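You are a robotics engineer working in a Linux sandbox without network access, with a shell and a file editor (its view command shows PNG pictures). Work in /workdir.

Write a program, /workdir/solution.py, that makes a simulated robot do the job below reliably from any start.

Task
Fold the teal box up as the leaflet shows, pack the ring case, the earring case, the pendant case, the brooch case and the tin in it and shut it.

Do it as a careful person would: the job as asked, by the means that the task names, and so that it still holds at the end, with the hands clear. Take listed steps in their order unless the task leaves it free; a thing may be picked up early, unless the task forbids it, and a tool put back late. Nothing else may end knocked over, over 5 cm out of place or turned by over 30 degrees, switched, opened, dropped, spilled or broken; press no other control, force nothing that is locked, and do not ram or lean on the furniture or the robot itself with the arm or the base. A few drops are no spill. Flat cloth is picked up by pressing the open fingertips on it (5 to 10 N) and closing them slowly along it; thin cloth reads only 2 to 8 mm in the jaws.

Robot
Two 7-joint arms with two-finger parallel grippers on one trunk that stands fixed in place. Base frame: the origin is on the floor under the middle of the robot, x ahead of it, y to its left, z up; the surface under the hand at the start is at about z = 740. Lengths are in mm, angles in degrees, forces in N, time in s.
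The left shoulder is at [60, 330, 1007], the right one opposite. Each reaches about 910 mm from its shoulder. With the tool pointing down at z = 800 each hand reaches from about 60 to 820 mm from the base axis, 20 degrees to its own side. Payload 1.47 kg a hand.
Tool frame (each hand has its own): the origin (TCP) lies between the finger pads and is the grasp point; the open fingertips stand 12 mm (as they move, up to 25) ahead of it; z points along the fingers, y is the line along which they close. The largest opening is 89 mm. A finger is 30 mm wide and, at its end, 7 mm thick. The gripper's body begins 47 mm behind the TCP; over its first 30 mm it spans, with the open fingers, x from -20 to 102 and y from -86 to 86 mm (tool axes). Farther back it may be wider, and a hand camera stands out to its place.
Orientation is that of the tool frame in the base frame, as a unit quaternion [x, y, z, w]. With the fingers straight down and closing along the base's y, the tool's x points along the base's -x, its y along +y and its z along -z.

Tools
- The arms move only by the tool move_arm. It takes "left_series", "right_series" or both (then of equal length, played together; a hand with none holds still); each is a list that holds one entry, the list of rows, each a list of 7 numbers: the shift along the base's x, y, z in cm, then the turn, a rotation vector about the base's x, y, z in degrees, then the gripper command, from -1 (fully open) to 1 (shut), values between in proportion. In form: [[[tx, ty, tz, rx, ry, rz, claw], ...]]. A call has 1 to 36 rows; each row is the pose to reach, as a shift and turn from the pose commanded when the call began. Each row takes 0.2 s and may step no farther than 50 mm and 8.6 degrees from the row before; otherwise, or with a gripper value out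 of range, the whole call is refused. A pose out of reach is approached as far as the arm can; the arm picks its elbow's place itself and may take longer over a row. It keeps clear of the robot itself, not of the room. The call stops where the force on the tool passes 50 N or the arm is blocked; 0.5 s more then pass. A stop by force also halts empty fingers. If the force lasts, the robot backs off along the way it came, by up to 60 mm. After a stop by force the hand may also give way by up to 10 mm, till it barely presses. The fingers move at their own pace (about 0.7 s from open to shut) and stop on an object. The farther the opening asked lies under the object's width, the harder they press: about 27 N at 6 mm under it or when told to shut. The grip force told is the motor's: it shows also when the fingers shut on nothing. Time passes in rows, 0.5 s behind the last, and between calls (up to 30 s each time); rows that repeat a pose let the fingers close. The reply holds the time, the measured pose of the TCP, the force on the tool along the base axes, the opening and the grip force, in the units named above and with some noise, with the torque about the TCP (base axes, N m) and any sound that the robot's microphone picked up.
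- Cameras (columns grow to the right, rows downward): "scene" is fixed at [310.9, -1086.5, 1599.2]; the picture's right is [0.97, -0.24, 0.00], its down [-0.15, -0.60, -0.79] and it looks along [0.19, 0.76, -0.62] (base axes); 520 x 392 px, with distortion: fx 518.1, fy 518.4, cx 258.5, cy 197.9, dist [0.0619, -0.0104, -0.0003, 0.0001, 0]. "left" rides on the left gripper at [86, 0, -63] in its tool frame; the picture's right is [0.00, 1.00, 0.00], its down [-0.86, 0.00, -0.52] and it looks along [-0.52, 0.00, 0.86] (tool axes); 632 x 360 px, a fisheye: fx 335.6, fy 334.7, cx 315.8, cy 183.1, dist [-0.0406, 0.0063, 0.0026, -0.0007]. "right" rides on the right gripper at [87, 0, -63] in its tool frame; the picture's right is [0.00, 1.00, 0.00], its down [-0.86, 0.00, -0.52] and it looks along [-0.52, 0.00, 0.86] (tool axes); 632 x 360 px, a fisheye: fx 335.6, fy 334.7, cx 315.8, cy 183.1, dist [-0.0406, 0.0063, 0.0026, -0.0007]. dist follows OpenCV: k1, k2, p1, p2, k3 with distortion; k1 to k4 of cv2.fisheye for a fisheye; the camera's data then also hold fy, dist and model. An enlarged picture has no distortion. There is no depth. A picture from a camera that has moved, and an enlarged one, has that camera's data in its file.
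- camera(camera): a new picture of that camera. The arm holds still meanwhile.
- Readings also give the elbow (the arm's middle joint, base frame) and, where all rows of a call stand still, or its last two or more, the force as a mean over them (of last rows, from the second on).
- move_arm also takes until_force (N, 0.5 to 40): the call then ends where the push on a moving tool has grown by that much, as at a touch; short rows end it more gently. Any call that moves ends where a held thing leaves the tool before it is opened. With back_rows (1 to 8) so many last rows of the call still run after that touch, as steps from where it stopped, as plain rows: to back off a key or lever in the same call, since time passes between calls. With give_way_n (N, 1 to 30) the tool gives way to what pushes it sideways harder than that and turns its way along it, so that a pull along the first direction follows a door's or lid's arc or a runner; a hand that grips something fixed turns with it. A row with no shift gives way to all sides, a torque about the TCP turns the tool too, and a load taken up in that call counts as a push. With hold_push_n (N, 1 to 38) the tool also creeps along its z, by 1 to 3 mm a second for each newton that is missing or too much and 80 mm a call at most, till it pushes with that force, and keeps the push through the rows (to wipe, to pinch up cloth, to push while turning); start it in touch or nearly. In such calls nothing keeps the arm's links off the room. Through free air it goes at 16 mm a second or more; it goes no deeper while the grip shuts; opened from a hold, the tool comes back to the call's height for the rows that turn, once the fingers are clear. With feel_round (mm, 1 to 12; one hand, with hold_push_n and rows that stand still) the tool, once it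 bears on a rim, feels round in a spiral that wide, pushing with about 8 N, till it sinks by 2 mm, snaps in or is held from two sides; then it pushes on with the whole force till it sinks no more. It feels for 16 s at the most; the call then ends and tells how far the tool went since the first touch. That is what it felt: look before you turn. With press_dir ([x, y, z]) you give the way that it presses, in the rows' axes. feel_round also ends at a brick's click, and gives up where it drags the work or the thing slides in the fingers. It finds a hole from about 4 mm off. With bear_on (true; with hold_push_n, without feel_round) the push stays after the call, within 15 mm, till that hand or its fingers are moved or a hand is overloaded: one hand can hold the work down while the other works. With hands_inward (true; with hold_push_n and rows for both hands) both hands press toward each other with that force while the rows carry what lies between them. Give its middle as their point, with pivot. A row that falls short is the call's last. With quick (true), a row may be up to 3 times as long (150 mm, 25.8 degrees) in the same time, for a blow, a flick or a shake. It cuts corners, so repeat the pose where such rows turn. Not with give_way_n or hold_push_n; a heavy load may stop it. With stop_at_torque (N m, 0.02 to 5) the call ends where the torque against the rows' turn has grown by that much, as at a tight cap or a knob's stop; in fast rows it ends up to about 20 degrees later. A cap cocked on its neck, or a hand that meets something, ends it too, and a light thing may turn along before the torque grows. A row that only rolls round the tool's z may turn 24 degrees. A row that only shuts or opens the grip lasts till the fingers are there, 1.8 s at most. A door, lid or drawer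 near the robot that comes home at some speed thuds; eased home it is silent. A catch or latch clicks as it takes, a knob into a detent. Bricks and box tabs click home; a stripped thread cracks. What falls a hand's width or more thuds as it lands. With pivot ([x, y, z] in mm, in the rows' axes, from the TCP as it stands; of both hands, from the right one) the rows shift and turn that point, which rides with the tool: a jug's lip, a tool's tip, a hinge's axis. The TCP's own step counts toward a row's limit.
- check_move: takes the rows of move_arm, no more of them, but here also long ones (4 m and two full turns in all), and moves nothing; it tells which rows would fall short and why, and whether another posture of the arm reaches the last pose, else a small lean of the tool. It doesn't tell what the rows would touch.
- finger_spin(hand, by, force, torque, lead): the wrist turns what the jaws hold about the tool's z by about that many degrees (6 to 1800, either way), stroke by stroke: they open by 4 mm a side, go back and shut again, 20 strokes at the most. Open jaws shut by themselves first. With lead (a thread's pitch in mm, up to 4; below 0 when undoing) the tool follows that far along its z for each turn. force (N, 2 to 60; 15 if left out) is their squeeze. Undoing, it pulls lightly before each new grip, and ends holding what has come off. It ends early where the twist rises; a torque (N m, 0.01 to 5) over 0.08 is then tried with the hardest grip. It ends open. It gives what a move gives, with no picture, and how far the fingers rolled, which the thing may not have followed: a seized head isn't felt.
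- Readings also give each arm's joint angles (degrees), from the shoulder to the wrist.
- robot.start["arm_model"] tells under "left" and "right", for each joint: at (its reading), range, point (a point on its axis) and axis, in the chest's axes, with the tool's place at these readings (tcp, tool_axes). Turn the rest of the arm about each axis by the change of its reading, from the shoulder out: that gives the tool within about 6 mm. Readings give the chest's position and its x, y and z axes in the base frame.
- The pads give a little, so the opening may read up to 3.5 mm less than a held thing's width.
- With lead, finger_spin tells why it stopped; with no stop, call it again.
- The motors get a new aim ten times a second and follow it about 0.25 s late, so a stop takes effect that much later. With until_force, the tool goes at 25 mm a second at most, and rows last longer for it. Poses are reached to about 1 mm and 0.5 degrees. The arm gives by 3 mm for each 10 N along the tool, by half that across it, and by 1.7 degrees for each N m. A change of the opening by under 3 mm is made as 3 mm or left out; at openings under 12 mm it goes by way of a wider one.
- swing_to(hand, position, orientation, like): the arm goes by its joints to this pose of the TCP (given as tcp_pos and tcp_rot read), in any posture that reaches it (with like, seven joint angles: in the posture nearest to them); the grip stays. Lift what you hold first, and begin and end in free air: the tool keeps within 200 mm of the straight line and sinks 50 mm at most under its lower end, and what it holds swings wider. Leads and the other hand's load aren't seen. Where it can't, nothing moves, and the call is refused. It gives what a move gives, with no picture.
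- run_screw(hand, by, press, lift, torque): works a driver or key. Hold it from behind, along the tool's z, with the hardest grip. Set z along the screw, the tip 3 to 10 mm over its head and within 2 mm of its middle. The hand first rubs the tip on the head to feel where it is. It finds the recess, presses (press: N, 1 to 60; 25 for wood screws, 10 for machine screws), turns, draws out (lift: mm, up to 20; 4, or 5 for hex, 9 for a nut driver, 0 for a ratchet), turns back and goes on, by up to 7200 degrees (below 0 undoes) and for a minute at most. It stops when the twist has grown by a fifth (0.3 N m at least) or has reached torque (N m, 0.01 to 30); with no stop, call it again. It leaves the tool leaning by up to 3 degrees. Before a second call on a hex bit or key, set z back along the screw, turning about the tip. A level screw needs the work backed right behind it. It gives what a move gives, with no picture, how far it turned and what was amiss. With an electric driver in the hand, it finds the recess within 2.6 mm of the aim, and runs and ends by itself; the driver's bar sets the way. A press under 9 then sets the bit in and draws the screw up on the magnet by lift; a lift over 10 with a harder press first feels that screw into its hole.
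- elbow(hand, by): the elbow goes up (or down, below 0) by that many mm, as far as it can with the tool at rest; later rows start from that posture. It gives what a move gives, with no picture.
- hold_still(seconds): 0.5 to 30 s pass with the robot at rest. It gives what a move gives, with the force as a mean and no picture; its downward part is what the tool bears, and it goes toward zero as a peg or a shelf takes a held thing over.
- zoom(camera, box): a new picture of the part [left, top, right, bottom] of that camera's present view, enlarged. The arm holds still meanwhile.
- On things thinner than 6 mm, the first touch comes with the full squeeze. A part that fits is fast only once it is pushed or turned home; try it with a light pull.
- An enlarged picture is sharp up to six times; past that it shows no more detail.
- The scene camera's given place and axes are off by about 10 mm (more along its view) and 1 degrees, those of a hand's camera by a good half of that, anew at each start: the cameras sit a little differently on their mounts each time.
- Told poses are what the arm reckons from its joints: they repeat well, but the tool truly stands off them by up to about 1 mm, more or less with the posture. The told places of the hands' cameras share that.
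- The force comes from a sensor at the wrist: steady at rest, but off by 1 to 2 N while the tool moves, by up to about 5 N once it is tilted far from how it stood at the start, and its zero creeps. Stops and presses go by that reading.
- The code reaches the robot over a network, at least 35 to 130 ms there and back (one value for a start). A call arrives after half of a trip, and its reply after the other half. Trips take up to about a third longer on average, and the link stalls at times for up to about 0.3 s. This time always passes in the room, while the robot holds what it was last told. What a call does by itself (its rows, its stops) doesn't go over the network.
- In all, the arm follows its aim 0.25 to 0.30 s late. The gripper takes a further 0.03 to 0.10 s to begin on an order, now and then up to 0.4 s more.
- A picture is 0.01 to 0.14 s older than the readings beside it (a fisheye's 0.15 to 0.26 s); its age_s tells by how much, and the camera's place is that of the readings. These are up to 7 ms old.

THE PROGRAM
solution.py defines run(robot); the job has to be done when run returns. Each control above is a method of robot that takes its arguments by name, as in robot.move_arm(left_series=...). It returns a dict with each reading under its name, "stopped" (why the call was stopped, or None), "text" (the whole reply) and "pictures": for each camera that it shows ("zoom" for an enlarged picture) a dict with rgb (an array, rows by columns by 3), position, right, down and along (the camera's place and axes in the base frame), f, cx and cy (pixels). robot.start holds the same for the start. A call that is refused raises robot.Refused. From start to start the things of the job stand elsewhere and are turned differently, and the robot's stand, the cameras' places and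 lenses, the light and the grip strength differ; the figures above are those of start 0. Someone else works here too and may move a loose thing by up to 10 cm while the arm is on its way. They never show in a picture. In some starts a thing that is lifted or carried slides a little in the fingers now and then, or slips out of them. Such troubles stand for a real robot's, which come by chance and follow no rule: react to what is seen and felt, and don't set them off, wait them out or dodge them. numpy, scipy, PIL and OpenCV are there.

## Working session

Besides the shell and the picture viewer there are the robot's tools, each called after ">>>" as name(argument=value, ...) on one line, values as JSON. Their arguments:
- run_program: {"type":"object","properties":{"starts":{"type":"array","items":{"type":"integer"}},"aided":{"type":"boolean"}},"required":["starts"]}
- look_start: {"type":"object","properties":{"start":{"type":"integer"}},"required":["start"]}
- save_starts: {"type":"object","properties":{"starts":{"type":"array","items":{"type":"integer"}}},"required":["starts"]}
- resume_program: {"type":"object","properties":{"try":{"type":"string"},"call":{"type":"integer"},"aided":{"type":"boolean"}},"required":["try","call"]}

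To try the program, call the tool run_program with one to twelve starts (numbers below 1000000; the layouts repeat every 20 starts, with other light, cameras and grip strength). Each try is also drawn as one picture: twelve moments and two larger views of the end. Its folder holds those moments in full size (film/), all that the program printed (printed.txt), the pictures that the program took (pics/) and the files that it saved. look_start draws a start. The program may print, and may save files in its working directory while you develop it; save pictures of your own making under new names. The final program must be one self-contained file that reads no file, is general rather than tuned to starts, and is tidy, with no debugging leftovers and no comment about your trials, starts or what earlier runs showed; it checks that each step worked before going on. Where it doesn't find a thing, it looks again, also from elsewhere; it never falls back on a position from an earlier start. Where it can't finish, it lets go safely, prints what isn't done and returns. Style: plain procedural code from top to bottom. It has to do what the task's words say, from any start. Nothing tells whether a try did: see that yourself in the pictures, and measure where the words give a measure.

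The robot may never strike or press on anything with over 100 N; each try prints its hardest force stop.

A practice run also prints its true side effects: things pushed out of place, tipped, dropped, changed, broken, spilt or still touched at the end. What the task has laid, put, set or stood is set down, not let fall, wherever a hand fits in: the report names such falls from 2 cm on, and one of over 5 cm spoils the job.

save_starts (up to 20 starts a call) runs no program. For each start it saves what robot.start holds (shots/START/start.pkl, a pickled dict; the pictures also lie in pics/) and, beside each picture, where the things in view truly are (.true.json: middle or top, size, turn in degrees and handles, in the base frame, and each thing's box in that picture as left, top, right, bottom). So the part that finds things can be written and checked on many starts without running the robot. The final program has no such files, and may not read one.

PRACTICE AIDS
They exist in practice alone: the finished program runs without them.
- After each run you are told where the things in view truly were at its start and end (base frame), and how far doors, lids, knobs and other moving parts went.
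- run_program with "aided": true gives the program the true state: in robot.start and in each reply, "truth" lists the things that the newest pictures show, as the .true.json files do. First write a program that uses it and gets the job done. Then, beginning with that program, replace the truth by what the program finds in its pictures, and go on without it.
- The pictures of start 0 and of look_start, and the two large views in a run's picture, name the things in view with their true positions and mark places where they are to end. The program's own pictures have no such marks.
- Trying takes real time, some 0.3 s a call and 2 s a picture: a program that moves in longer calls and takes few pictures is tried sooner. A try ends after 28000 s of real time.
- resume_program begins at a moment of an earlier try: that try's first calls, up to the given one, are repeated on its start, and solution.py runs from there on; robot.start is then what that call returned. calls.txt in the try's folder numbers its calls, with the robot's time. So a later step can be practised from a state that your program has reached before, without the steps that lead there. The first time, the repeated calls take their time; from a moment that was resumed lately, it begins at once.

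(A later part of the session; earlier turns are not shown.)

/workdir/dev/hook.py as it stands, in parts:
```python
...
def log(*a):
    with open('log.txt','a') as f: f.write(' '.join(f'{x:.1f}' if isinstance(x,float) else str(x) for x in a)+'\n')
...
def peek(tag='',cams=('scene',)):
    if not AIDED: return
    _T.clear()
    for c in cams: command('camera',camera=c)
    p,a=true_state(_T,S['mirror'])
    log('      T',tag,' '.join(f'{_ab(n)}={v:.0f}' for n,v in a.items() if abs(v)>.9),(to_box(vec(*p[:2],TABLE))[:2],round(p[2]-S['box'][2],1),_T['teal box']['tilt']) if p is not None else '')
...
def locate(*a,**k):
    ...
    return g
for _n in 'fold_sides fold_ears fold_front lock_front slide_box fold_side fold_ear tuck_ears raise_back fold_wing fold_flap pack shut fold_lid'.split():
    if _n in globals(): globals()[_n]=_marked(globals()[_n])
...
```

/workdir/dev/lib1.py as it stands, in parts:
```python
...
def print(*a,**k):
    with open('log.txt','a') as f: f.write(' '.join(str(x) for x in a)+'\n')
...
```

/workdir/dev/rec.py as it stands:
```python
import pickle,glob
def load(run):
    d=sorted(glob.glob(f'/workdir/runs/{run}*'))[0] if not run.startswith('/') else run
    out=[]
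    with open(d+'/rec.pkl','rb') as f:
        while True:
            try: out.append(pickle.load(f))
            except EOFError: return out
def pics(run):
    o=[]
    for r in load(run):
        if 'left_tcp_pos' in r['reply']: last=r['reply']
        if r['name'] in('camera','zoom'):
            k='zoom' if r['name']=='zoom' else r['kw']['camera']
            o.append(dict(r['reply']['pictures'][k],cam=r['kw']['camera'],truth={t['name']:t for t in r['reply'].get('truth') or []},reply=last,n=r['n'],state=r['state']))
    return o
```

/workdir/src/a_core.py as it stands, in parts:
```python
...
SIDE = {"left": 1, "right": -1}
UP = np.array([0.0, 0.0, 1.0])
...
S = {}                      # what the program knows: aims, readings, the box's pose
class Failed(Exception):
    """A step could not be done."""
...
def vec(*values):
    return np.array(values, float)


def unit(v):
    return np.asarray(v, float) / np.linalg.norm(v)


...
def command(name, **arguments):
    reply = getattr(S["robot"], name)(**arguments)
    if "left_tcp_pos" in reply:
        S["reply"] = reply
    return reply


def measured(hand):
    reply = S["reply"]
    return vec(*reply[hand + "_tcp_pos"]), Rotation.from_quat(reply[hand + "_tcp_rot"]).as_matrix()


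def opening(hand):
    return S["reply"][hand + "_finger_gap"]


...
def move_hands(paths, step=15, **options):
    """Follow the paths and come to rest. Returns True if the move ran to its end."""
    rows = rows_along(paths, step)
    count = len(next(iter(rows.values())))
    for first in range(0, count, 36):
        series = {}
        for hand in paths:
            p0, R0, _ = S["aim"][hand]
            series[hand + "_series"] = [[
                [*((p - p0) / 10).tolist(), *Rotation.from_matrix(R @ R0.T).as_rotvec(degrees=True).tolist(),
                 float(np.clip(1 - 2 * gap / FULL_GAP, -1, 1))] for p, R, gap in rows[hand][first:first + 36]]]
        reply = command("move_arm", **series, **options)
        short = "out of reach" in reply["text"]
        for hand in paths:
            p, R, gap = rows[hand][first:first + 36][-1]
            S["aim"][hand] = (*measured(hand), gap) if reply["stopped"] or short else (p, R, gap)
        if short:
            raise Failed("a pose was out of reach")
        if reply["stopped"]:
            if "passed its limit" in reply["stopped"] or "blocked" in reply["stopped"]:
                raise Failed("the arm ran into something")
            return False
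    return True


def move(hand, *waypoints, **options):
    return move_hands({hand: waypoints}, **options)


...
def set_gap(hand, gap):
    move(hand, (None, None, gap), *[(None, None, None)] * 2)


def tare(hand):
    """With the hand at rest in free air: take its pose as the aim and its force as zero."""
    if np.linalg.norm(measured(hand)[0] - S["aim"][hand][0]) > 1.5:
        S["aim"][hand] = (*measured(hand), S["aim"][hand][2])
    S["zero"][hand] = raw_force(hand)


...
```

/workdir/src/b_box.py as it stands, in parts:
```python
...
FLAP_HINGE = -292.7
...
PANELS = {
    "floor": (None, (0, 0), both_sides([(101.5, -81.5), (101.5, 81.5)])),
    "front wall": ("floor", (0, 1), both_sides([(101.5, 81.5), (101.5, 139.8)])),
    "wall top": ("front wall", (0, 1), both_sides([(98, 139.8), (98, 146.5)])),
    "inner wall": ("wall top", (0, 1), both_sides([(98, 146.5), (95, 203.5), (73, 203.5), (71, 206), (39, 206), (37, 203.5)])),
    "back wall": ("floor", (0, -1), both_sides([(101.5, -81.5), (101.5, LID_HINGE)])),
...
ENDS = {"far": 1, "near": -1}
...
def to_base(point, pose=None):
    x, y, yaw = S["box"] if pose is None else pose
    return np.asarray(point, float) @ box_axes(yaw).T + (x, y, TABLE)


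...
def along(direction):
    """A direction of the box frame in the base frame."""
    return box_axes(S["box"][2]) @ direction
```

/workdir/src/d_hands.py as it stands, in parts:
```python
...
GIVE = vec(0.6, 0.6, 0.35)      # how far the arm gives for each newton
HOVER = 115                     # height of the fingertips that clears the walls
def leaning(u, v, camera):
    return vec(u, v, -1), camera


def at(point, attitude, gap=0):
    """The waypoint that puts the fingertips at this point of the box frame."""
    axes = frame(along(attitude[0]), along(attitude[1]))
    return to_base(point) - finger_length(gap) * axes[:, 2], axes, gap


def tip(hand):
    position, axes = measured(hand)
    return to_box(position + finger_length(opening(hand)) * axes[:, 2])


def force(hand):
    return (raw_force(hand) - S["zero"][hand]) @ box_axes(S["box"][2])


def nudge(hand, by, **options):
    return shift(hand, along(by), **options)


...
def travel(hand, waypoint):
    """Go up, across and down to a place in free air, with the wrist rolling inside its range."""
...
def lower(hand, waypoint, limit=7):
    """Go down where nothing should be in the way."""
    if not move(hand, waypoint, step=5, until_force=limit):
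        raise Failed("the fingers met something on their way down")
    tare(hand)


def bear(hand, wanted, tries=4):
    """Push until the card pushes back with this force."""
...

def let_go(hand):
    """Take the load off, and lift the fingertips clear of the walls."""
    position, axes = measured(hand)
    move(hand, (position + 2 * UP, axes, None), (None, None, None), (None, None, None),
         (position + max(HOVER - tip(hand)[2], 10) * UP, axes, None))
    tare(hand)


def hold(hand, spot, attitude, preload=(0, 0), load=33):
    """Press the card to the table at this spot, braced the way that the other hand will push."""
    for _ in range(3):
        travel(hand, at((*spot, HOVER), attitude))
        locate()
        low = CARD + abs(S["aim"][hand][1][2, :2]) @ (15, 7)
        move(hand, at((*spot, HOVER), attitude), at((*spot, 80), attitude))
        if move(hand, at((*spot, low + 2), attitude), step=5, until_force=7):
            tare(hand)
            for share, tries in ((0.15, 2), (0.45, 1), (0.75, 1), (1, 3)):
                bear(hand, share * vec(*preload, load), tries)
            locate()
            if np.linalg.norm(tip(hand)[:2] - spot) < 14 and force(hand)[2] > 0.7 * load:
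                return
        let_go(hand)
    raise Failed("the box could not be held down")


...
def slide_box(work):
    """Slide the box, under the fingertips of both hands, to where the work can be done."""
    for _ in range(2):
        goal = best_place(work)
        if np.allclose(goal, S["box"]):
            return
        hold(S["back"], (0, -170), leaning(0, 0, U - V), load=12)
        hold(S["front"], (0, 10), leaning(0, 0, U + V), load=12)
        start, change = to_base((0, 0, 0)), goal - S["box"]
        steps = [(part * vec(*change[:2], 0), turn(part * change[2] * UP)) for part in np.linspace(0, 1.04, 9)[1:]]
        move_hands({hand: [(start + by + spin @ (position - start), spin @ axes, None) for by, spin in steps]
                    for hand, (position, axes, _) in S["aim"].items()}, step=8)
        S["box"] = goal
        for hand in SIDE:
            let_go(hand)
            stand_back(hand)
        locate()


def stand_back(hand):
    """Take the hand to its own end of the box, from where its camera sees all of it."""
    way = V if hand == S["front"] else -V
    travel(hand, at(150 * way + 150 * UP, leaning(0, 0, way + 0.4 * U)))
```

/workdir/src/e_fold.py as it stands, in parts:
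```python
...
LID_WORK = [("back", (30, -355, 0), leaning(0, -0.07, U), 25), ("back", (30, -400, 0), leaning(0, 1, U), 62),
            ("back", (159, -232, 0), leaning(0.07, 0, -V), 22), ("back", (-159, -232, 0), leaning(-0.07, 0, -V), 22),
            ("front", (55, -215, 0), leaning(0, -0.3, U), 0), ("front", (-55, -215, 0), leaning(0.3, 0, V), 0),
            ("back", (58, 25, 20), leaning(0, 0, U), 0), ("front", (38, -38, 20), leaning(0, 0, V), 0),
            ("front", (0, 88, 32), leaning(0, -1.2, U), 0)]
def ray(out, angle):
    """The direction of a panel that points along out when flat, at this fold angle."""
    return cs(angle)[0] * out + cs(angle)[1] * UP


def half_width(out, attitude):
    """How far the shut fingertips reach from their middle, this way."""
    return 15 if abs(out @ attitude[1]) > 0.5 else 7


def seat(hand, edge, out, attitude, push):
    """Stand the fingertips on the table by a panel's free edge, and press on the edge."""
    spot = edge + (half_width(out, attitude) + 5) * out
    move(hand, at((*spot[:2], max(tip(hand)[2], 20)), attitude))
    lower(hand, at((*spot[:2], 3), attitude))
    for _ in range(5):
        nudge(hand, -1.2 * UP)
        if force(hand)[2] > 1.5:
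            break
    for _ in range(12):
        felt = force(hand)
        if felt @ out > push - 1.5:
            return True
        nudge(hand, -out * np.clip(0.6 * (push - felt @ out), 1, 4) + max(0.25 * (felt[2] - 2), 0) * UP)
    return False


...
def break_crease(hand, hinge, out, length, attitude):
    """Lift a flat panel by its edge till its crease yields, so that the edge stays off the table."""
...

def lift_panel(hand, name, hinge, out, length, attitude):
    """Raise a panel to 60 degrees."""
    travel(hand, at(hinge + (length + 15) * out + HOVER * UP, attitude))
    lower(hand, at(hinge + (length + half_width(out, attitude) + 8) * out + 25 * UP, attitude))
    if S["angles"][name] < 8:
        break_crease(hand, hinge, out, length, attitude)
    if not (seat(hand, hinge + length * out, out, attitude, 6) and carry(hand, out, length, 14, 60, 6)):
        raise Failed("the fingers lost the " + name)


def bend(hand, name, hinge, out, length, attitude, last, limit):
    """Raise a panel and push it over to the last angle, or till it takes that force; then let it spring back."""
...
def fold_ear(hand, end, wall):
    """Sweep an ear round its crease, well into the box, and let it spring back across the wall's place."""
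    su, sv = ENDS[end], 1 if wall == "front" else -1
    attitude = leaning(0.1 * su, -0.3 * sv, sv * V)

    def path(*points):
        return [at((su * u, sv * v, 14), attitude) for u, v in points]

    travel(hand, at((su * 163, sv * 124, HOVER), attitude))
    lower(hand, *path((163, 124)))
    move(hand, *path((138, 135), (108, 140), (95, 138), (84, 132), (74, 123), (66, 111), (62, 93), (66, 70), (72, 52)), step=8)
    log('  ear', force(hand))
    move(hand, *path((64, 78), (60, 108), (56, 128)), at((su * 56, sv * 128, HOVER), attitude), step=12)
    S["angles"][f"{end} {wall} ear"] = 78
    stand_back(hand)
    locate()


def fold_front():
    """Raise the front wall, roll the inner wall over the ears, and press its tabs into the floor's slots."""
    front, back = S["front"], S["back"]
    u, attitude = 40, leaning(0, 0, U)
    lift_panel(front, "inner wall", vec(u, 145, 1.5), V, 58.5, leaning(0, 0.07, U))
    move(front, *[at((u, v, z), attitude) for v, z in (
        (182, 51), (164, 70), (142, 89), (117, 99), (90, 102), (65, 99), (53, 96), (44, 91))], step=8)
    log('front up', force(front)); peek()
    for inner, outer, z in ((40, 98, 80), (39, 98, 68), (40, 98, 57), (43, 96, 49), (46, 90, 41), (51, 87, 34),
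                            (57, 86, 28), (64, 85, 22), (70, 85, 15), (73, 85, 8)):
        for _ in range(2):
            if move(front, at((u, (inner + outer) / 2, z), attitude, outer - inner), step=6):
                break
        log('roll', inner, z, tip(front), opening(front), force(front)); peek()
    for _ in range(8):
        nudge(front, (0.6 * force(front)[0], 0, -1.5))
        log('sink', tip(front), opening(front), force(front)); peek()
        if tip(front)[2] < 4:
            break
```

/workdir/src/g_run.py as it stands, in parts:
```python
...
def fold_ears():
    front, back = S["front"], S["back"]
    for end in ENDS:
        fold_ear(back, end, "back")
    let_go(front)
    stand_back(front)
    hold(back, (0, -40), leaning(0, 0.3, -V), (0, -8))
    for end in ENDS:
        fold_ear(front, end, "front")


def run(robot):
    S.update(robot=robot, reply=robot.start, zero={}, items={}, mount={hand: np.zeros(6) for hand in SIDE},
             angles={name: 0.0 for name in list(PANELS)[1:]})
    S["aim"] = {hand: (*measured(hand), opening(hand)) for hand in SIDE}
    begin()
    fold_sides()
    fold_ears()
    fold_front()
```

```bash
cd /workdir && python3 - <<'E'
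s=open('src/e_fold.py').read()
i=s.index('    for _ in range(8):\n        nudge(front, (0.6')
s=s[:i]+'''    for _ in range(8):
        nudge(front, (0.6 * force(front)[0], 0, -1.5))
        log('sink', tip(front), opening(front), force(front))
        if tip(front)[2] < 4:
            break


def lock_front():
    """With the front hand astride the double wall, press on its top till the tabs click into the floor."""
    front, back = S["front"], S["back"]
    attitude = leaning(0.4, 0, -V)
    set_gap(front, 10.5)
    bear(front, vec(0, -4, 11))
    log('astride', tip(front), opening(front), force(front)); peek()
    let_go(back)
    travel(back, at((-62, 77, HOVER), attitude))
    lower(back, at((-62, 77, 76), attitude))
    S["heard"] = ""
    for _ in range(24):
        nudge(back, (*0.6 * force(back)[:2], -2.2))
        log('press', tip(back), force(back), force(front)); peek()
        if force(back)[2] > 35:
            break
    let_go(back)
    peek()
    if "click" not in S["heard"]:
        raise Failed("the inner wall's tabs did not click into the floor")
    S["angles"].update({name: 90 for name in PANELS if "side" in name or "front" in name or name in ("wall top", "inner wall")})


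def tuck_ear(hand, end):
    """Press a back ear against its side, so that it springs back no farther than the back wall's place."""
    su = ENDS[end]
    attitude = leaning(0.1 * su, 0.2, -V)

    def path(*points):
        return [at((su * u, -v, 10), attitude) for u, v in points]

    travel(hand, at((su * 60, -120, HOVER), attitude))
    lower(hand, *path((60, 120)))
    move(hand, *path((60, 93), (64, 70), (72, 52), (78, 46)), step=8)
    for u in range(81, 94, 3):
        move(hand, *path((u, 45)))
        log('  tuck', tip(hand), force(hand))
        if -su * force(hand)[0] > 5:
            break
    move(hand, *path((70, 52), (60, 70), (55, 98)), at((su * 55, -98, HOVER), attitude), step=12)
    S["angles"][end + " back ear"] = 98


def pinch_flap(hand):
    """Bend a lip on the flap, slip a finger under it and pinch it."""
    hinge, attitude = vec(30, FLAP_HINGE, 1.5), leaning(0, -0.07, U)
    reach_edge(hand, hinge - 50 * V, -V, attitude)
    if S["angles"]["flap"] < 8:
        break_crease(hand, hinge, -V, 50, attitude)

    def lower_finger(depth, z, gap):
        return at(hinge + (0, depth - 48.5, z - 1.5) + gap / 2 * unit(V + UP), leaning(0, 1, U), gap)

    move(hand, (S["aim"][hand][0] + 30 * UP, None, None), lower_finger(-10, 45, 30))
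    move(hand, lower_finger(-10, 7, 30), step=5, until_force=6)
    tare(hand)
    move(hand, lower_finger(24, 7, 30), *[lower_finger(24, 11, gap) for gap in (24, 18, 12, 6)],
         lower_finger(24, 13, 0), *[(None, None, None)] * 2, step=10)
    for _ in range(2):
        nudge(hand, force(hand) * GIVE + 0.5 * UP)
    log('pinched', tip(hand), opening(hand), force(hand)); peek()
    S["angles"]["flap"] = 44
    if not 1.5 < opening(hand) < 7:
        raise Failed("the flap was not caught")


def pull_up(hand):
    """Raise the back wall by the flap, with the lid drawn taut, and lay it back again."""
    position, axes, _ = S["aim"][hand]
    crease = vec(tip(hand)[0], FLAP_HINGE, 1.5)
    hinge, grip = vec(crease[0], -81.5, 1.5), axes.T @ (position - to_base(crease))
    radius, path = hinge[1] - FLAP_HINGE + 2, [(position, axes, None)]
    for angle in (6, 14, 24, 36, 50, 64, 76, 84, 90, 95):
        axes = at(crease, leaning(0, np.tan(np.radians(45 - min(angle, 84) / 2)), U))[1]
        path.append((to_base(hinge + radius * ray(-V, angle)) + axes @ grip, axes, None))
        move(hand, path[-1], step=20)
        log('  pull', angle, radius, -force(hand) @ ray(-V, angle), -force(hand) @ ray(-V, angle + 90), opening(hand))
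        if opening(hand) < 1.5:
            raise Failed("the flap slipped out of the fingers")
        radius += np.clip(0.5 * (5 + force(hand) @ ray(-V, angle)), -2, 2)
    peek()
    move(hand, *path[-2::-1], step=20)


def raise_back():
    front, back = S["front"], S["back"]
    hold(front, (0, -200), leaning(0, -0.3, U), (0, 7))
    pinch_flap(back)
    let_go(front)
    hold(front, (-40, 0), leaning(0, -0.15, U), load=28)
    pull_up(back)
    let_go(front)
    hold(front, (-55, -215), leaning(0.3, 0, V), (-7, 0))
    position = measured(back)[0] + along(4 * unit(V + UP))
    move(back, (position, None, 12), *[(None, None, None)] * 3, (position + along(40 * unit(UP - V)), None, None))
    travel(back, at((30, -370, HOVER), leaning(0, 0, U)))
    S["angles"]["flap"] = 23


def fold_wing(hand, end):
    out = ENDS[end] * U
    bend(hand, end + " wing", 97 * out + (0, -232, 1.5), out, 50, leaning(0.07 * ENDS[end], 0, -V), 171, 8)
    S["angles"][end + " wing"] = 93


def fold_flap(hand):
    bend(hand, "flap", vec(0, FLAP_HINGE, 1.5), -V, 50, leaning(0, -0.07, -V), 125, 12)
    S["angles"]["flap"] = 64
'''
s=s.replace('''def lift_panel(hand, name, hinge, out, length, attitude):
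    """Raise a panel to 60 degrees."""
    travel(hand, at(hinge + (length + 15) * out + HOVER * UP, attitude))
    lower(hand, at(hinge + (length + half_width(out, attitude) + 8) * out + 25 * UP, attitude))
''','''def reach_edge(hand, edge, out, attitude):
    spot = edge + (half_width(out, attitude) + 5) * out
    travel(hand, at(spot + HOVER * UP, attitude))
    lower(hand, at(spot + 20 * UP, attitude))


def lift_panel(hand, name, hinge, out, length, attitude):
    """Raise a panel to 60 degrees."""
    reach_edge(hand, hinge + length * out, out, attitude)
''')
s=s.replace('''    move(hand, at((*spot[:2], max(tip(hand)[2], 20)), attitude))
''','''    move(hand, at((*spot[:2], 12), attitude))
''')
s=s.replace('''    move(hand, *path((64, 78), (60, 108), (56, 128)), at((su * 56, sv * 128, HOVER), attitude), step=12)
    S["angles"][f"{end} {wall} ear"] = 78
    stand_back(hand)
    locate()
''','''    back_out = [(64, 78), (60, 108), (56, 128)]
    if wall == "front":
        back_out += [(140, 128), (140, 40), (128, 40), (119, 40), (119, 40), (125, 40), (131, 40), (140, 40)]
    move(hand, *path(*back_out), at((su * back_out[-1][0], sv * back_out[-1][1], HOVER), attitude))
    S["angles"][f"{end} {wall} ear"] = 78
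''')
open('src/e_fold.py','w').write(s)
s=open('src/a_core.py').read()
s=s.replace('''        S["reply"] = reply
''','''        S["reply"] = reply
        S["heard"] += "".join(line for line in reply["text"].splitlines() if "heard" in line)
''')
open('src/a_core.py','w').write(s)
s=open('src/d_hands.py').read()
s=s.replace("load=12","load=20").replace("for _ in range(2):\n        goal","for _ in range(3):\n        goal")
open('src/d_hands.py','w').write(s)
s=open('src/g_run.py').read()
s=s.replace('''        fold_ear(back, end, "back")
''','''        fold_ear(back, end, "back")
    stand_back(back)
    locate()
''').replace('''        fold_ear(front, end, "front")
''','''        fold_ear(front, end, "front")
    stand_back(front)
    locate()


def finish_front():
    front, back = S["front"], S["back"]
    lock_front()
    for end in ENDS:
        tuck_ear(back, end)
    stand_back(back)
    set_gap(front, 25)
    let_go(front)
    stand_back(front)
    locate()
    slide_box(LID_WORK)


def fold_lid():
    front, back = S["front"], S["back"]
    fold_wing(back, "far")
    travel(back, at((0, -370, 150), leaning(0, 0, -V)))
    let_go(front)
    hold(front, (55, -215), leaning(0, -0.3, U), (7, 0))
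    fold_wing(back, "near")
    travel(back, at((0, -370, 150), leaning(0, 0, -V)))
    let_go(front)
    hold(front, (0, -160), leaning(0, -0.3, U), (0, 3))
    fold_flap(back)
    let_go(front)
    for hand in SIDE:
        stand_back(hand)
    locate()
''').replace("zero={},",'zero={}, heard="",').replace("    fold_front()\n","    fold_front()\n    finish_front()\n    raise_back()\n    fold_lid()\n")
open('src/g_run.py','w').write(s)
E
sed -i 's/lock_front slide_box/lock_front finish_front slide_box/; s/tuck_ears/tuck_ear pinch_flap pull_up/' dev/hook.py
dev/B 044_start1 277 'S["heard"]=""
finish_front(); raise_back(); fold_lid()'
```

```text
(no output)
```

>>> resume_program(try="044_start1", call=276, aided=true)

```text
start 1: the program ran to its end; ended at 468 s after 6 calls; force stops 0; side effects: order box is still touched; order box front is still touched; order box inner is still touched; picture: runs/045_start1/film.png
truly, at the start (base frame, mm): teal box middle [453.0, 142.0, 741.0], turned 144.0 degrees; ring case middle [555.0, 439.0, 756.0], turned -121.0 degrees; teal box inside top [452.0, 141.0, 743.0], turned 144.0 degrees; earring case middle [405.0, 417.0, 753.0], turned -133.0 degrees; pendant case middle [384.0, 560.0, 753.0], turned 70.0 degrees; brooch case middle [514.0, -178.0, 754.0], turned 130.0 degrees; tin middle [336.0, -277.0, 752.0], turned 109.0 degrees; teal box left back ear middle [494.0, -22.0, 741.0], turned to 0.0 degrees (shut 90.0, open 0.0); teal box back wall middle [387.0, 53.0, 741.0], turned to -0.0 degrees (shut 90.0, open 0.0); teal box left side middle [558.0, 65.0, 741.0], turned to 0.0 degrees (shut 90.0, open 0.0); teal box left lid wing middle [419.0, -106.0, 741.0], turned to 0.0 degrees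 (shut 90.0, open 0.0); teal box lid middle [325.0, -32.0, 741.0], turned to -0.0 degrees (shut 90.0, open 0.0); teal box left front ear middle [621.0, 152.0, 741.0], turned to -0.0 degrees (shut 90.0, open 0.0); teal box right back ear middle [284.0, 132.0, 741.0], turned to 0.0 degrees (shut 90.0, open 0.0); teal box lid flap middle [265.0, -114.0, 741.0], turned to 0.0 degrees (shut 90.0, open 0.0); leaflet middle [767.0, 0.0, 873.0], turned -105.0 degrees
truly, at the end (base frame, mm): teal box middle [450.0, 163.0, 741.0], turned 171.0 degrees; ring case middle [555.0, 439.0, 756.0], turned -121.0 degrees; teal box inside top [450.0, 161.0, 743.0], turned 171.0 degrees; earring case middle [405.0, 417.0, 753.0], turned -133.0 degrees; pendant case middle [384.0, 560.0, 753.0], turned 70.0 degrees; brooch case middle [515.0, -179.0, 754.0], turned 130.0 degrees; teal box front wall middle [464.0, 243.0, 771.0], turned to 90.4 degrees (shut 90.0, open 0.0); teal box inner wall middle [463.0, 236.0, 775.0], turned to 119.9 degrees (shut 90.0, open 0.0); teal box left front ear middle [536.0, 228.0, 772.0], turned to 90.0 degrees (shut 90.0, open 0.0); teal box wall top middle [463.0, 240.0, 801.0], turned to 57.6 degrees (shut 90.0, open 0.0); teal box left side middle [552.0, 146.0, 771.0], turned to 87.8 degrees (shut 90.0, open 0.0); teal box right front ear middle [391.0, 252.0, 772.0], turned to 90.0 degrees (shut 90.0, open 0.0); teal box right side middle [349.0, 179.0, 771.0], turned to 87.8 degrees (shut 90.0, open 0.0); teal box right back ear middle [364.0, 91.0, 772.0], turned to 76.8 degrees (shut 90.0, open 0.0); teal box left back ear middle [509.0, 67.0, 772.0], turned to 76.8 degrees (shut 90.0, open 0.0); teal box back wall middle [432.0, 53.0, 741.0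], turned to -0.0 degrees (shut 90.0, open 0.0)
truly, parts that move: teal box left back ear turns from 90 (shut) to 0 (open) degrees: 0 at the start, -27.9 to 148.4 on the way, 76.8 at the end; teal box back wall turns from 90 (shut) to 0 (open) degrees: -0 at the start, -0 to -0 on the way, -0 at the end; teal box left side turns from 90 (shut) to 0 (open) degrees: 0 at the start, 0 to 147.1 on the way, 87.8 at the end; teal box left lid wing turns from 90 (shut) to 0 (open) degrees: 0 at the start, 0 to 0.1 on the way, 0.1 at the end; teal box lid turns from 90 (shut) to 0 (open) degrees: -0 at the start, -0 to -0 on the way, -0 at the end; teal box left front ear turns from 90 (shut) to 0 (open) degrees: -0 at the start, -27.9 to 149.1 on the way, 90 at the end; teal box right back ear turns from 90 (shut) to 0 (open) degrees: 0 at the start, -23.8 to 148 on the way, 76.8 at the end; teal box lid flap turns from 90 (shut) to 0 (open) degrees: 0 at the start, 0 to 0 on the way, 0 at the end
```

```bash
cd /workdir; dev/L 045
```

```text
=== 045_start1
MARK finish_front  call 277 t 459.1 [18, 16, -5, 134, 4, 29, 1] [39, 32, 9, 115, 12, 19, 135]
MARK lock_front  call 277 t 459.1 [18, 16, -5, 134, 4, 29, 1] [39, 32, 9, 115, 12, 19, 135]
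astride [36.9 77.9  2.4] 11.2 [-1.7 -3.2  9.7]
      T  fw=90 wt=58 iw=120 fs=88 ffe=90 fbe=77 nfe=90 nbe=77 (array([1., 1.]), np.float64(-0.4), 0)
   call 283 t 467.9  ['right hand out of reach, approached as far as the arm can: row 3 (row 3: the arm would meet the other arm; short by 12.0 mm and 2.0 degrees)']
ution.py", line 823, in lock_front
    travel(back, at((-62, 77, HOVER), attitude))
    ~~~~~~^^^^^^^^^^^^^^^^^^^^^^^^^^^^^^^^^^^^^^
  File "solution.py", line 562, in travel
    move(hand, (vec(*p0[:2], top), R0, None), (vec(*(p0 + p1)[:2] / 2, top), halfway, gap),
    ~~~~^^^^^^^^^^^^^^^^^^^^^^^^^^^^^^^^^^^^^^^^^^^^^^^^^^^^^^^^^^^^^^^^^^^^^^^^^^^^^^^^^^^
         (vec(*p1[:2], top), R1, gap), waypoint, step=35)
         ^^^^^^^^^^^^^^^^^^^^^^^^^^^^^^^^^^^^^^^^^^^^^^^^
  File "solution.py", line 149, in move
    return move_hands({hand: waypoints}, **options)
  File "solution.py", line 140, in move_hands
    raise Failed("a pose was out of reach")
<run_path>.Failed: a pose was out of reach

MARK end call 283 t 467.9 [17, 17, -5, 134, 5, 29, -1] [49, 21, 3, 106, -2, 37, 152]
```

```bash
cd /workdir && python3 - <<'E'
s=open('src/e_fold.py').read()
s=s.replace('''    travel(back, at((-62, 77, HOVER), attitude))
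''','''    travel(back, at((-90, -30, HOVER), attitude))
    travel(back, at((-70, 77, HOVER), attitude))
''').replace("lower(back, at((-62, 77, 76), attitude))","lower(back, at((-66, 77, 74), attitude))").replace('''    let_go(back)
    peek()
''','''    let_go(back)
    travel(back, at((-90, -70, HOVER), attitude))
    peek()
''')
open('src/e_fold.py','w').write(s)
E
dev/B 044_start1 277 'S["heard"]=""
finish_front(); raise_back(); fold_lid()'
```

```text
(no output)
```

>>> resume_program(try="044_start1", call=276, aided=true)

```text
start 1: the program ran to its end; ended at 470 s after 7 calls; force stops 0; side effects: order box is still touched; order box front is still touched; order box inner is still touched; picture: runs/046_start1/film.png
truly, at the start (base frame, mm): teal box middle [453.0, 142.0, 741.0], turned 144.0 degrees; ring case middle [555.0, 439.0, 756.0], turned -121.0 degrees; teal box inside top [452.0, 141.0, 743.0], turned 144.0 degrees; earring case middle [405.0, 417.0, 753.0], turned -133.0 degrees; pendant case middle [384.0, 560.0, 753.0], turned 70.0 degrees; brooch case middle [514.0, -178.0, 754.0], turned 130.0 degrees; tin middle [336.0, -277.0, 752.0], turned 109.0 degrees; teal box left back ear middle [494.0, -22.0, 741.0], turned to 0.0 degrees (shut 90.0, open 0.0); teal box back wall middle [387.0, 53.0, 741.0], turned to -0.0 degrees (shut 90.0, open 0.0); teal box left side middle [558.0, 65.0, 741.0], turned to 0.0 degrees (shut 90.0, open 0.0); teal box left lid wing middle [419.0, -106.0, 741.0], turned to 0.0 degrees (shut 90.0, open 0.0); teal box lid middle [325.0, -32.0, 741.0], turned to -0.0 degrees (shut 90.0, open 0.0); teal box left front ear middle [621.0, 152.0, 741.0], turned to -0.0 degrees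 (shut 90.0, open 0.0); teal box right back ear middle [284.0, 132.0, 741.0], turned to 0.0 degrees (shut 90.0, open 0.0); teal box lid flap middle [265.0, -114.0, 741.0], turned to 0.0 degrees (shut 90.0, open 0.0); leaflet middle [767.0, 0.0, 873.0], turned -105.0 degrees
truly, at the end (base frame, mm): teal box middle [451.0, 163.0, 741.0], turned 171.0 degrees; ring case middle [555.0, 439.0, 756.0], turned -121.0 degrees; teal box inside top [450.0, 161.0, 743.0], turned 171.0 degrees; earring case middle [405.0, 417.0, 753.0], turned -133.0 degrees; pendant case middle [384.0, 560.0, 753.0], turned 70.0 degrees; brooch case middle [515.0, -179.0, 754.0], turned 130.0 degrees; tin middle [336.0, -277.0, 752.0], turned 109.0 degrees; teal box front wall middle [464.0, 243.0, 771.0], turned to 90.4 degrees (shut 90.0, open 0.0); teal box inner wall middle [463.0, 236.0, 775.0], turned to 119.9 degrees (shut 90.0, open 0.0); teal box left front ear middle [536.0, 228.0, 772.0], turned to 90.0 degrees (shut 90.0, open 0.0); teal box wall top middle [463.0, 240.0, 801.0], turned to 57.6 degrees (shut 90.0, open 0.0); teal box left side middle [552.0, 146.0, 771.0], turned to 87.9 degrees (shut 90.0, open 0.0); teal box right front ear middle [391.0, 252.0, 772.0], turned to 90.0 degrees (shut 90.0, open 0.0); teal box right side middle [349.0, 180.0, 771.0], turned to 87.8 degrees (shut 90.0, open 0.0); teal box right back ear middle [364.0, 91.0, 772.0], turned to 76.7 degrees (shut 90.0, open 0.0); teal box left back ear middle [510.0, 67.0, 772.0], turned to 76.8 degrees (shut 90.0, open 0.0)
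truly, parts that move: teal box left back ear turns from 90 (shut) to 0 (open) degrees: 0 at the start, 0 to 76.8 on the way, 76.8 at the end; teal box back wall turns from 90 (shut) to 0 (open) degrees: -0 at the start, -0 to -0 on the way, -0 at the end; teal box left side turns from 90 (shut) to 0 (open) degrees: 0 at the start, 0 to 87.9 on the way, 87.9 at the end; teal box left lid wing turns from 90 (shut) to 0 (open) degrees: 0 at the start, 0 to 0 on the way, 0 at the end; teal box lid turns from 90 (shut) to 0 (open) degrees: -0 at the start, -0 to -0 on the way, -0 at the end; teal box left front ear turns from 90 (shut) to 0 (open) degrees: -0 at the start, -0 to 90 on the way, 90 at the end; teal box right back ear turns from 90 (shut) to 0 (open) degrees: 0 at the start, 0 to 76.8 on the way, 76.7 at the end; teal box lid flap turns from 90 (shut) to 0 (open) degrees: 0 at the start, 0 to 0 on the way, 0 at the end
```

```bash
cd /workdir; dev/L 046 170
```

```text
=== 046_start1
MARK finish_front  call 277 t 459.1 [18, 16, -5, 134, 4, 29, 1] [39, 32, 9, 115, 12, 19, 135]
MARK lock_front  call 277 t 459.1 [18, 16, -5, 134, 4, 29, 1] [39, 32, 9, 115, 12, 19, 135]
astride [36.9 77.9  2.4] 11.2 [-1.7 -3.2  9.7]
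      T  fw=90 wt=58 iw=120 fs=88 ffe=90 fbe=77 ns=88 nfe=90 nbe=77 (array([1. , 0.9]), np.float64(-0.4), 0)
   call 284 t 470.3  ['right hand out of reach, approached as far as the arm can: row 4 (row 4: the arm would meet the other arm; short by 25.0 mm and 0.0 degrees)']
ution.py", line 824, in lock_front
    travel(back, at((-70, 77, HOVER), attitude))
    ~~~~~~^^^^^^^^^^^^^^^^^^^^^^^^^^^^^^^^^^^^^^
  File "solution.py", line 562, in travel
    move(hand, (vec(*p0[:2], top), R0, None), (vec(*(p0 + p1)[:2] / 2, top), halfway, gap),
    ~~~~^^^^^^^^^^^^^^^^^^^^^^^^^^^^^^^^^^^^^^^^^^^^^^^^^^^^^^^^^^^^^^^^^^^^^^^^^^^^^^^^^^^
         (vec(*p1[:2], top), R1, gap), waypoint, step=35)
         ^^^^^^^^^^^^^^^^^^^^^^^^^^^^^^^^^^^^^^^^^^^^^^^^
  File "solution.py", line 149, in move
    return move_hands({hand: waypoints}, **options)
  File "solution.py", line 140, in move_hands
    raise Failed("a pose was out of reach")
<run_path>.Failed: a pose was out of reach

MARK end call 284 t 470.3 [17, 17, -5, 134, 5, 29, -1] [88, 31, -26, 96, -10, 50, 172]
```

```bash
cd /workdir && python3 - <<'E'
s=open('src/e_fold.py').read()
i=s.index('def lock_front'); j=s.index('    if "click" not in')
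s=s[:i]+'''def lock_front():
    """Astride the double wall, tilt the hand and press on the wall's top with the palm till the tabs click home."""
    front = S["front"]
    set_gap(front, 10.5)
    move(front, at((40, tip(front)[1], 30), leaning(0.62, 0, U), 10.5), step=5)
    S["heard"] = ""
    for _ in range(24):
        felt = force(front)
        nudge(front, (0.6 * felt[0], 0.6 * (felt[1] + 4), -2.5))
        log('press', tip(front), opening(front), force(front), S['reply'][front+'_moment']); peek()
        if force(front)[2] > 35:
            break
    position = measured(front)[0]
    move(front, (position + 5 * UP, None, None), at((40, tip(front)[1], 15), leaning(0, 0, U), 10.5), step=5)
    peek()
'''+s[j:]
open('src/e_fold.py','w').write(s)
E
dev/B 044_start1 277 'S["heard"]=""
finish_front(); raise_back(); fold_lid()'
```

```text
(no output)
```

>>> resume_program(try="044_start1", call=276, aided=true)

```text
start 1: the program ran to its end; ended at 486 s after 34 calls; force stops 0; side effects: order box is still touched; order box front is still touched; order box inner is still touched; picture: runs/047_start1/film.png
truly, at the start (base frame, mm): teal box middle [453.0, 142.0, 741.0], turned 144.0 degrees; ring case middle [555.0, 439.0, 756.0], turned -121.0 degrees; teal box inside top [452.0, 141.0, 743.0], turned 144.0 degrees; earring case middle [405.0, 417.0, 753.0], turned -133.0 degrees; pendant case middle [384.0, 560.0, 753.0], turned 70.0 degrees; brooch case middle [514.0, -178.0, 754.0], turned 130.0 degrees; tin middle [336.0, -277.0, 752.0], turned 109.0 degrees; teal box left back ear middle [494.0, -22.0, 741.0], turned to 0.0 degrees (shut 90.0, open 0.0); teal box back wall middle [387.0, 53.0, 741.0], turned to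 -0.0 degrees (shut 90.0, open 0.0); teal box left side middle [558.0, 65.0, 741.0], turned to 0.0 degrees (shut 90.0, open 0.0); teal box left lid wing middle [419.0, -106.0, 741.0], turned to 0.0 degrees (shut 90.0, open 0.0); teal box lid middle [325.0, -32.0, 741.0], turned to -0.0 degrees (shut 90.0, open 0.0); teal box left front ear middle [621.0, 152.0, 741.0], turned to -0.0 degrees (shut 90.0, open 0.0); teal box right back ear middle [284.0, 132.0, 741.0], turned to 0.0 degrees (shut 90.0, open 0.0); teal box lid flap middle [265.0, -114.0, 741.0], turned to 0.0 degrees (shut 90.0, open 0.0); leaflet middle [767.0, 0.0, 873.0], turned -105.0 degrees
truly, at the end (base frame, mm): teal box middle [453.0, 175.0, 747.0], turned 171.0 degrees; ring case middle [555.0, 439.0, 756.0], turned -121.0 degrees; teal box inside top [453.0, 173.0, 748.0], turned 171.0 degrees; earring case middle [405.0, 417.0, 753.0], turned -133.0 degrees; pendant case middle [384.0, 560.0, 753.0], turned 70.0 degrees; brooch case middle [520.0, -179.0, 754.0], turned 131.0 degrees; teal box inner wall middle [467.0, 249.0, 779.0], turned to 111.1 degrees (shut 90.0, open 0.0); teal box front wall middle [468.0, 255.0, 776.0], turned to 90.0 degrees (shut 90.0, open 0.0); teal box left front ear middle [540.0, 240.0, 774.0], turned to 89.6 degrees (shut 90.0, open 0.0); teal box wall top middle [469.0, 251.0, 806.0], turned to 69.0 degrees (shut 90.0, open 0.0); teal box back wall middle [435.0, 66.0, 747.0], turned to 0.8 degrees (shut 90.0, open 0.0); teal box right back ear middle [368.0, 103.0, 780.0], turned to 76.7 degrees (shut 90.0, open 0.0); teal box left back ear middle [513.0, 79.0, 773.0], turned to 76.7 degrees (shut 90.0, open 0.0); teal box left side middle [556.0,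 158.0, 771.0], turned to 88.3 degrees (shut 90.0, open 0.0); teal box right front ear middle [396.0, 264.0, 781.0], turned to 89.6 degrees (shut 90.0, open 0.0); teal box right side middle [354.0, 192.0, 781.0], turned to 88.3 degrees (shut 90.0, open 0.0)
truly, parts that move: teal box left back ear turns from 90 (shut) to 0 (open) degrees: 0 at the start, 0 to 76.8 on the way, 76.7 at the end; teal box back wall turns from 90 (shut) to 0 (open) degrees: -0 at the start, -0.1 to 5.8 on the way, 0.8 at the end; teal box left side turns from 90 (shut) to 0 (open) degrees: 0 at the start, 0 to 88.3 on the way, 88.3 at the end; teal box left lid wing turns from 90 (shut) to 0 (open) degrees: 0 at the start, 0 to 0 on the way, 0 at the end; teal box lid turns from 90 (shut) to 0 (open) degrees: -0 at the start, -0 to -0 on the way, -0 at the end; teal box left front ear turns from 90 (shut) to 0 (open) degrees: -0 at the start, -0 to 90 on the way, 89.6 at the end; teal box right back ear turns from 90 (shut) to 0 (open) degrees: 0 at the start, 0 to 76.8 on the way, 76.7 at the end; teal box lid flap turns from 90 (shut) to 0 (open) degrees: 0 at the start, 0 to 0 on the way, 0 at the end
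```

```bash
cd /workdir; dev/L 047 170 | sed 's/(array.*//; s/ffe=90 fbe=77//; s/nfe=90 nbe=77//'
```

```text
=== 047_start1
MARK finish_front  call 277 t 459.1 [18, 16, -5, 134, 4, 29, 1] [39, 32, 9, 115, 12, 19, 135]
MARK lock_front  call 277 t 459.1 [18, 16, -5, 134, 4, 29, 1] [39, 32, 9, 115, 12, 19, 135]
press [40.3 78.1 27. ] 13.1 [-1.  -2.1 -3.3] [0.23, 0.25, -0.13]
      T  fw=90 wt=56 iw=120 bw=5 fs=88  ns=88  
press [39.6 79.5 24.9] 12.8 [-1.1 -2.4 -2.5] [0.16, 0.28, -0.15]
      T  fw=90 wt=56 iw=120 bw=4 fs=88  ns=88  
press [39.  80.8 22.5] 12.2 [-1.  -2.3 -1.7] [0.07, 0.23, -0.13]
      T  fw=90 wt=56 iw=120 bw=4 fs=88  ns=88  
press [38.2 82.  20. ] 11.5 [ 0.2 -0.8 -0.8] [0.0, 0.24, -0.09]
      T  fw=90 wt=57 iw=120 bw=3 fs=88  ns=88  
   call 288 t 470.5 stopped in row 3 (left hand): the held thing left the tool;  []
press [38.5 85.4 16.4] 9.6 [ 0.  -1.5 -2.1] [0.13, -0.02, -0.03]
      T  fw=90 wt=59 iw=120 bw=1 fs=88  ns=88  
press [38.3 85.8 13.8] 9.3 [ 0.4 -0.3  0.1] [-0.07, 0.05, 0.06]
      T  fw=90 wt=60 iw=120 fs=88  ns=88  
press [38.3 87.8 12. ] 9.3 [0.4 0.  1.3] [-0.22, 0.24, -0.04]
      T  fw=90 wt=60 iw=119 fs=88  ns=88  
press [39.5 90.1 11.8] 9.3 [-0.3 -0.8  6.8] [-0.21, -0.55, 0.07]
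      T  fw=90 wt=60 iw=119 fs=88  ns=88  
press [39.8 91.  11.6] 9.3 [-0.1 -2.  12.1] [0.14, 1.52, 0.14]
      T  fw=90 wt=61 iw=119 fs=88  ns=88  
press [40.  91.7 11.6] 9.3 [-1.2 -3.  17.9] [-0.11, 0.0, 0.1]
      T  fw=90 wt=61 iw=118 fs=88  ns=88  
press [40.2 92.1 11.3] 9.3 [-1.4 -2.5 22.2] [-0.02, 0.57, 0.08]
      T  fw=90 wt=62 iw=118 fs=88  ns=88  
press [40.3 92.1 11.3] 9.3 [-1.8 -3.4 26.2] [-0.01, 0.22, 0.16]
      T  fw=90 wt=63 iw=117 fs=88  ns=88  
press [40.3 92.2 11.1] 9.3 [-1.3 -5.2 31.2] [0.22, 1.4, 0.3]
      T  fw=90 wt=64 iw=116 fs=88  ns=88  
press [40.3 92.3 10.8] 9.3 [-0.2 -3.1 34.6] [0.2, 1.53, 0.21]
      T  fw=90 wt=66 iw=114 fs=88  ns=88  
press [40.3 92.3 10.6] 9.3 [-2.9 -3.9 39.6] [0.2, 1.63, 0.23]
      T  fw=90 wt=69 iw=111 fs=88  ns=88  
      T  fw=90 wt=69 iw=111 fs=88  ns=88  
~~~~^^
  File "solution.py", line 1069, in g
    mark(f.__name__+' '+' '.join(x for x in a if isinstance(x,str))); return f(*a,**k)
                                                                             ~^^^^^^^^
  File "solution.py", line 978, in finish_front
    lock_front()
    ~~~~~~~~~~^^
  File "solution.py", line 1069, in g
    mark(f.__name__+' '+' '.join(x for x in a if isinstance(x,str))); return f(*a,**k)
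                                                                             ~^^^^^^^^
  File "solution.py", line 831, in lock_front
    raise Failed("the inner wall's tabs did not click into the floor")
<run_path>.Failed: the inner wall's tabs did not click into the floor

MARK end call 311 t 486.3 [8, 15, 2, 134, -1, 31, 2] [39, 31, 9, 115, 12, 19, 135]
```

```bash
cd /workdir && python3 - <<'E'
import sys; sys.path.insert(0,'dev')
from rec import *
import numpy as np
np.set_printoptions(suppress=True,precision=1,linewidth=200)
for run,ns in (('044_start1',range(200,277,3)),('047_start1',range(277,300))):
  R=load('/workdir/runs/'+run)
  for r in R:
    if r['n'] in ns and 'left_tcp_pos' in r['reply']:
        q=r['reply']; print(r['n'],np.array(q['right_tcp_pos']),np.array(q['right_contact_force']),(q['stopped'] or '')[:400])
E
```

```text
200 [441.1 112.5 770. ] [-2.7 -5.4 17.2] 
203 [441.2 113.5 769.6] [-2.1 -8.6 30.6] 
206 [441.3 113.8 769.6] [-2.1 -7.7 30.5] 
209 [441.7 115.3 770. ] [-0.8 -5.3 29.1] 
215 [441.9 115.7 769.9] [ 0.  -4.1 28.4] 
221 [441.9 116.1 769.9] [ 0.4 -3.3 28.1] 
224 [441.9 116.2 769.9] [ 0.6 -3.  28.2] 
227 [441.9 116.2 769.9] [ 0.5 -2.9 28.3] 
230 [441.9 116.3 769.9] [ 0.3 -3.4 28.2] 
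233 [441.7 115.9 769.9] [-0.1 -3.8 28.5] 
236 [441.7 116.  769.9] [ 0.2 -3.9 28.3] 
239 [441.7 116.1 769.9] [ 0.4 -3.5 28.1] 
242 [441.8 116.2 769.9] [ 0.2 -3.6 28.3] 
248 [441.7 116.  769.9] [ 0.  -4.  28.4] 
254 [441.7 116.1 770. ] [ 0.8 -3.5 27.8] 
260 [441.8 116.2 770. ] [ 1.2 -2.6 27.3] 
266 [442.2 116.  770.6] [0.4 0.  1.9] stopped in row 2 (left hand): the held thing left the tool; the commanded pose is now the measured one
272 [442.3 116.1 770.4] [ 1.5 -0.6  2.8] 
278 [442.3 116.1 770.5] [ 1.1 -0.6  2.7] 
279 [443.8 118.4 774.3] [1.8 1.4 6.7] 
280 [443.9 118.6 774. ] [2.2 2.2 5.9] 
282 [443.3 118.4 773.3] [2.  2.4 5. ] 
284 [442.9 118.2 772.6] [1.8 1.8 4.2] 
286 [442.6 117.8 771.7] [1.2 1.5 3.6] 
288 [442.4 117.7 771.4] [1.2 0.6 1.4] stopped in row 3 (left hand): the held thing left the tool; the commanded pose is now the measured one
290 [442.6 117.6 771.3] [0.6 0.2 0.3] 
292 [442.6 117.6 771.4] [0.7 0.3 0.3] 
294 [442.6 117.6 771.4] [0.7 0.3 0.1] 
296 [442.5 117.5 771.5] [0.8 0.4 0.3] 
298 [442.4 117.5 771.5] [0.8 0.5 0.4] 
```

```bash
cd /workdir
python3 - <<'E'
s=open('src/a_core.py').read()
s=s.replace('''        for hand in paths:
            p, R, gap = rows[hand][first:first + 36][-1]
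            S["aim"][hand] = (*measured(hand), gap) if reply["stopped"] or short else (p, R, gap)
        if short:
            raise Failed("a pose was out of reach")
        if reply["stopped"]:
            if "passed its limit" in reply["stopped"] or "blocked" in reply["stopped"]:
                raise Failed("the arm ran into something")
            return False
''','''        S["aim"].update({hand: rows[hand][first:first + 36][-1] for hand in paths})
        for hand in SIDE if reply["stopped"] else paths if short else ():
            S["aim"][hand] = (*measured(hand), S["aim"][hand][2])
        if short:
            raise Failed("a pose was out of reach")
        if reply["stopped"]:
            if "passed its limit" in reply["stopped"] or "blocked" in reply["stopped"]:
                raise Failed("the arm ran into something")
            for hand in S["load"].keys() - paths.keys():    # a stop takes the load off a hand that holds the box
                bear(hand, S["load"][hand])
            return False
''')
open('src/a_core.py','w').write(s)
s=open('src/d_hands.py').read()
s=s.replace('''                return
        let_go(hand)''','''                S["load"][hand] = vec(*preload, load)
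                return
        let_go(hand)''').replace('''    position, axes = measured(hand)
    move(hand, (position + 2''','''    position, axes = measured(hand)
    S["load"].pop(hand, None)
    move(hand, (position + 2''')
open('src/d_hands.py','w').write(s)
s=open('src/g_run.py').read()
s=s.replace('zero={},','zero={}, load={},')
open('src/g_run.py','w').write(s)
s=open('src/e_fold.py').read()
s=s.replace('''    set_gap(front, 10.5)
    move(front, at((40, tip(front)[1], 30), leaning(0.62, 0, U), 10.5), step=5)
''','''    move(front, at((40, 78, 16), leaning(0.2, 0, U), 15), at((40, 78, 30), leaning(0.85, 0, U), 15), step=5)
''').replace("leaning(0, 0, U), 10.5), step=5)","leaning(0, 0, U), 15), step=5)")
open('src/e_fold.py','w').write(s)
E
dev/B 044_start1 277 'S["heard"]="";S["load"]={back:vec(0,-8,33)};S["aim"][back]=(*measured(back),0);bear(back,S["load"][back])
lock_front()'
```

```text
(no output)
```

>>> resume_program(try="044_start1", call=276, aided=true)

```text
start 1: the program ran to its end; ended at 485 s after 31 calls; force stops 0; side effects: order box is still touched; order box inner is still touched; picture: runs/048_start1/film.png
truly, at the start (base frame, mm): teal box middle [453.0, 142.0, 741.0], turned 144.0 degrees; ring case middle [555.0, 439.0, 756.0], turned -121.0 degrees; teal box inside top [452.0, 141.0, 743.0], turned 144.0 degrees; earring case middle [405.0, 417.0, 753.0], turned -133.0 degrees; pendant case middle [384.0, 560.0, 753.0], turned 70.0 degrees; brooch case middle [514.0, -178.0, 754.0], turned 130.0 degrees; tin middle [336.0, -277.0, 752.0], turned 109.0 degrees; teal box left back ear middle [494.0, -22.0, 741.0], turned to 0.0 degrees (shut 90.0, open 0.0); teal box back wall middle [387.0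, 53.0, 741.0], turned to -0.0 degrees (shut 90.0, open 0.0); teal box left side middle [558.0, 65.0, 741.0], turned to 0.0 degrees (shut 90.0, open 0.0); teal box left lid wing middle [419.0, -106.0, 741.0], turned to 0.0 degrees (shut 90.0, open 0.0); teal box lid middle [325.0, -32.0, 741.0], turned to -0.0 degrees (shut 90.0, open 0.0); teal box left front ear middle [621.0, 152.0, 741.0], turned to -0.0 degrees (shut 90.0, open 0.0); teal box right back ear middle [284.0, 132.0, 741.0], turned to 0.0 degrees (shut 90.0, open 0.0); teal box lid flap middle [265.0, -114.0, 741.0], turned to 0.0 degrees (shut 90.0, open 0.0); leaflet middle [767.0, 0.0, 873.0], turned -105.0 degrees
truly, at the end (base frame, mm): teal box middle [451.0, 165.0, 741.0], turned 170.0 degrees; ring case middle [555.0, 439.0, 756.0], turned -121.0 degrees; teal box inside top [451.0, 163.0, 743.0], turned 170.0 degrees; earring case middle [405.0, 417.0, 753.0], turned -133.0 degrees; pendant case middle [384.0, 560.0, 753.0], turned 70.0 degrees; brooch case middle [515.0, -179.0, 754.0], turned 130.0 degrees; teal box left front ear middle [536.0, 230.0, 771.0], turned to 89.6 degrees (shut 90.0, open 0.0); teal box inner wall middle [463.0, 236.0, 774.0], turned to 113.8 degrees (shut 90.0, open 0.0); teal box front wall middle [465.0, 245.0, 771.0], turned to 89.9 degrees (shut 90.0, open 0.0); teal box wall top middle [464.0, 242.0, 801.0], turned to 60.0 degrees (shut 90.0, open 0.0); teal box back wall middle [433.0, 56.0, 742.0], turned to 0.0 degrees (shut 90.0, open 0.0); teal box left back ear middle [510.0, 69.0, 771.0], turned to 76.8 degrees (shut 90.0, open 0.0); teal box right back ear middle [364.0, 93.0, 771.0], turned to 76.7 degrees (shut 90.0, open 0.0); teal box left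 side middle [552.0, 148.0, 771.0], turned to 88.3 degrees (shut 90.0, open 0.0); teal box right side middle [350.0, 182.0, 771.0], turned to 88.1 degrees (shut 90.0, open 0.0); teal box right front ear middle [392.0, 254.0, 771.0], turned to 89.6 degrees (shut 90.0, open 0.0)
truly, parts that move: teal box left back ear turns from 90 (shut) to 0 (open) degrees: 0 at the start, 0 to 76.8 on the way, 76.8 at the end; teal box back wall turns from 90 (shut) to 0 (open) degrees: -0 at the start, -0 to -0 on the way, 0 at the end; teal box left side turns from 90 (shut) to 0 (open) degrees: 0 at the start, 0 to 88.3 on the way, 88.3 at the end; teal box left lid wing turns from 90 (shut) to 0 (open) degrees: 0 at the start, 0 to 0 on the way, 0 at the end; teal box lid turns from 90 (shut) to 0 (open) degrees: -0 at the start, -0 to -0 on the way, -0 at the end; teal box left front ear turns from 90 (shut) to 0 (open) degrees: -0 at the start, -0 to 89.9 on the way, 89.6 at the end; teal box right back ear turns from 90 (shut) to 0 (open) degrees: 0 at the start, 0 to 76.8 on the way, 76.7 at the end; teal box lid flap turns from 90 (shut) to 0 (open) degrees: 0 at the start, 0 to 0 on the way, 0 at the end
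```

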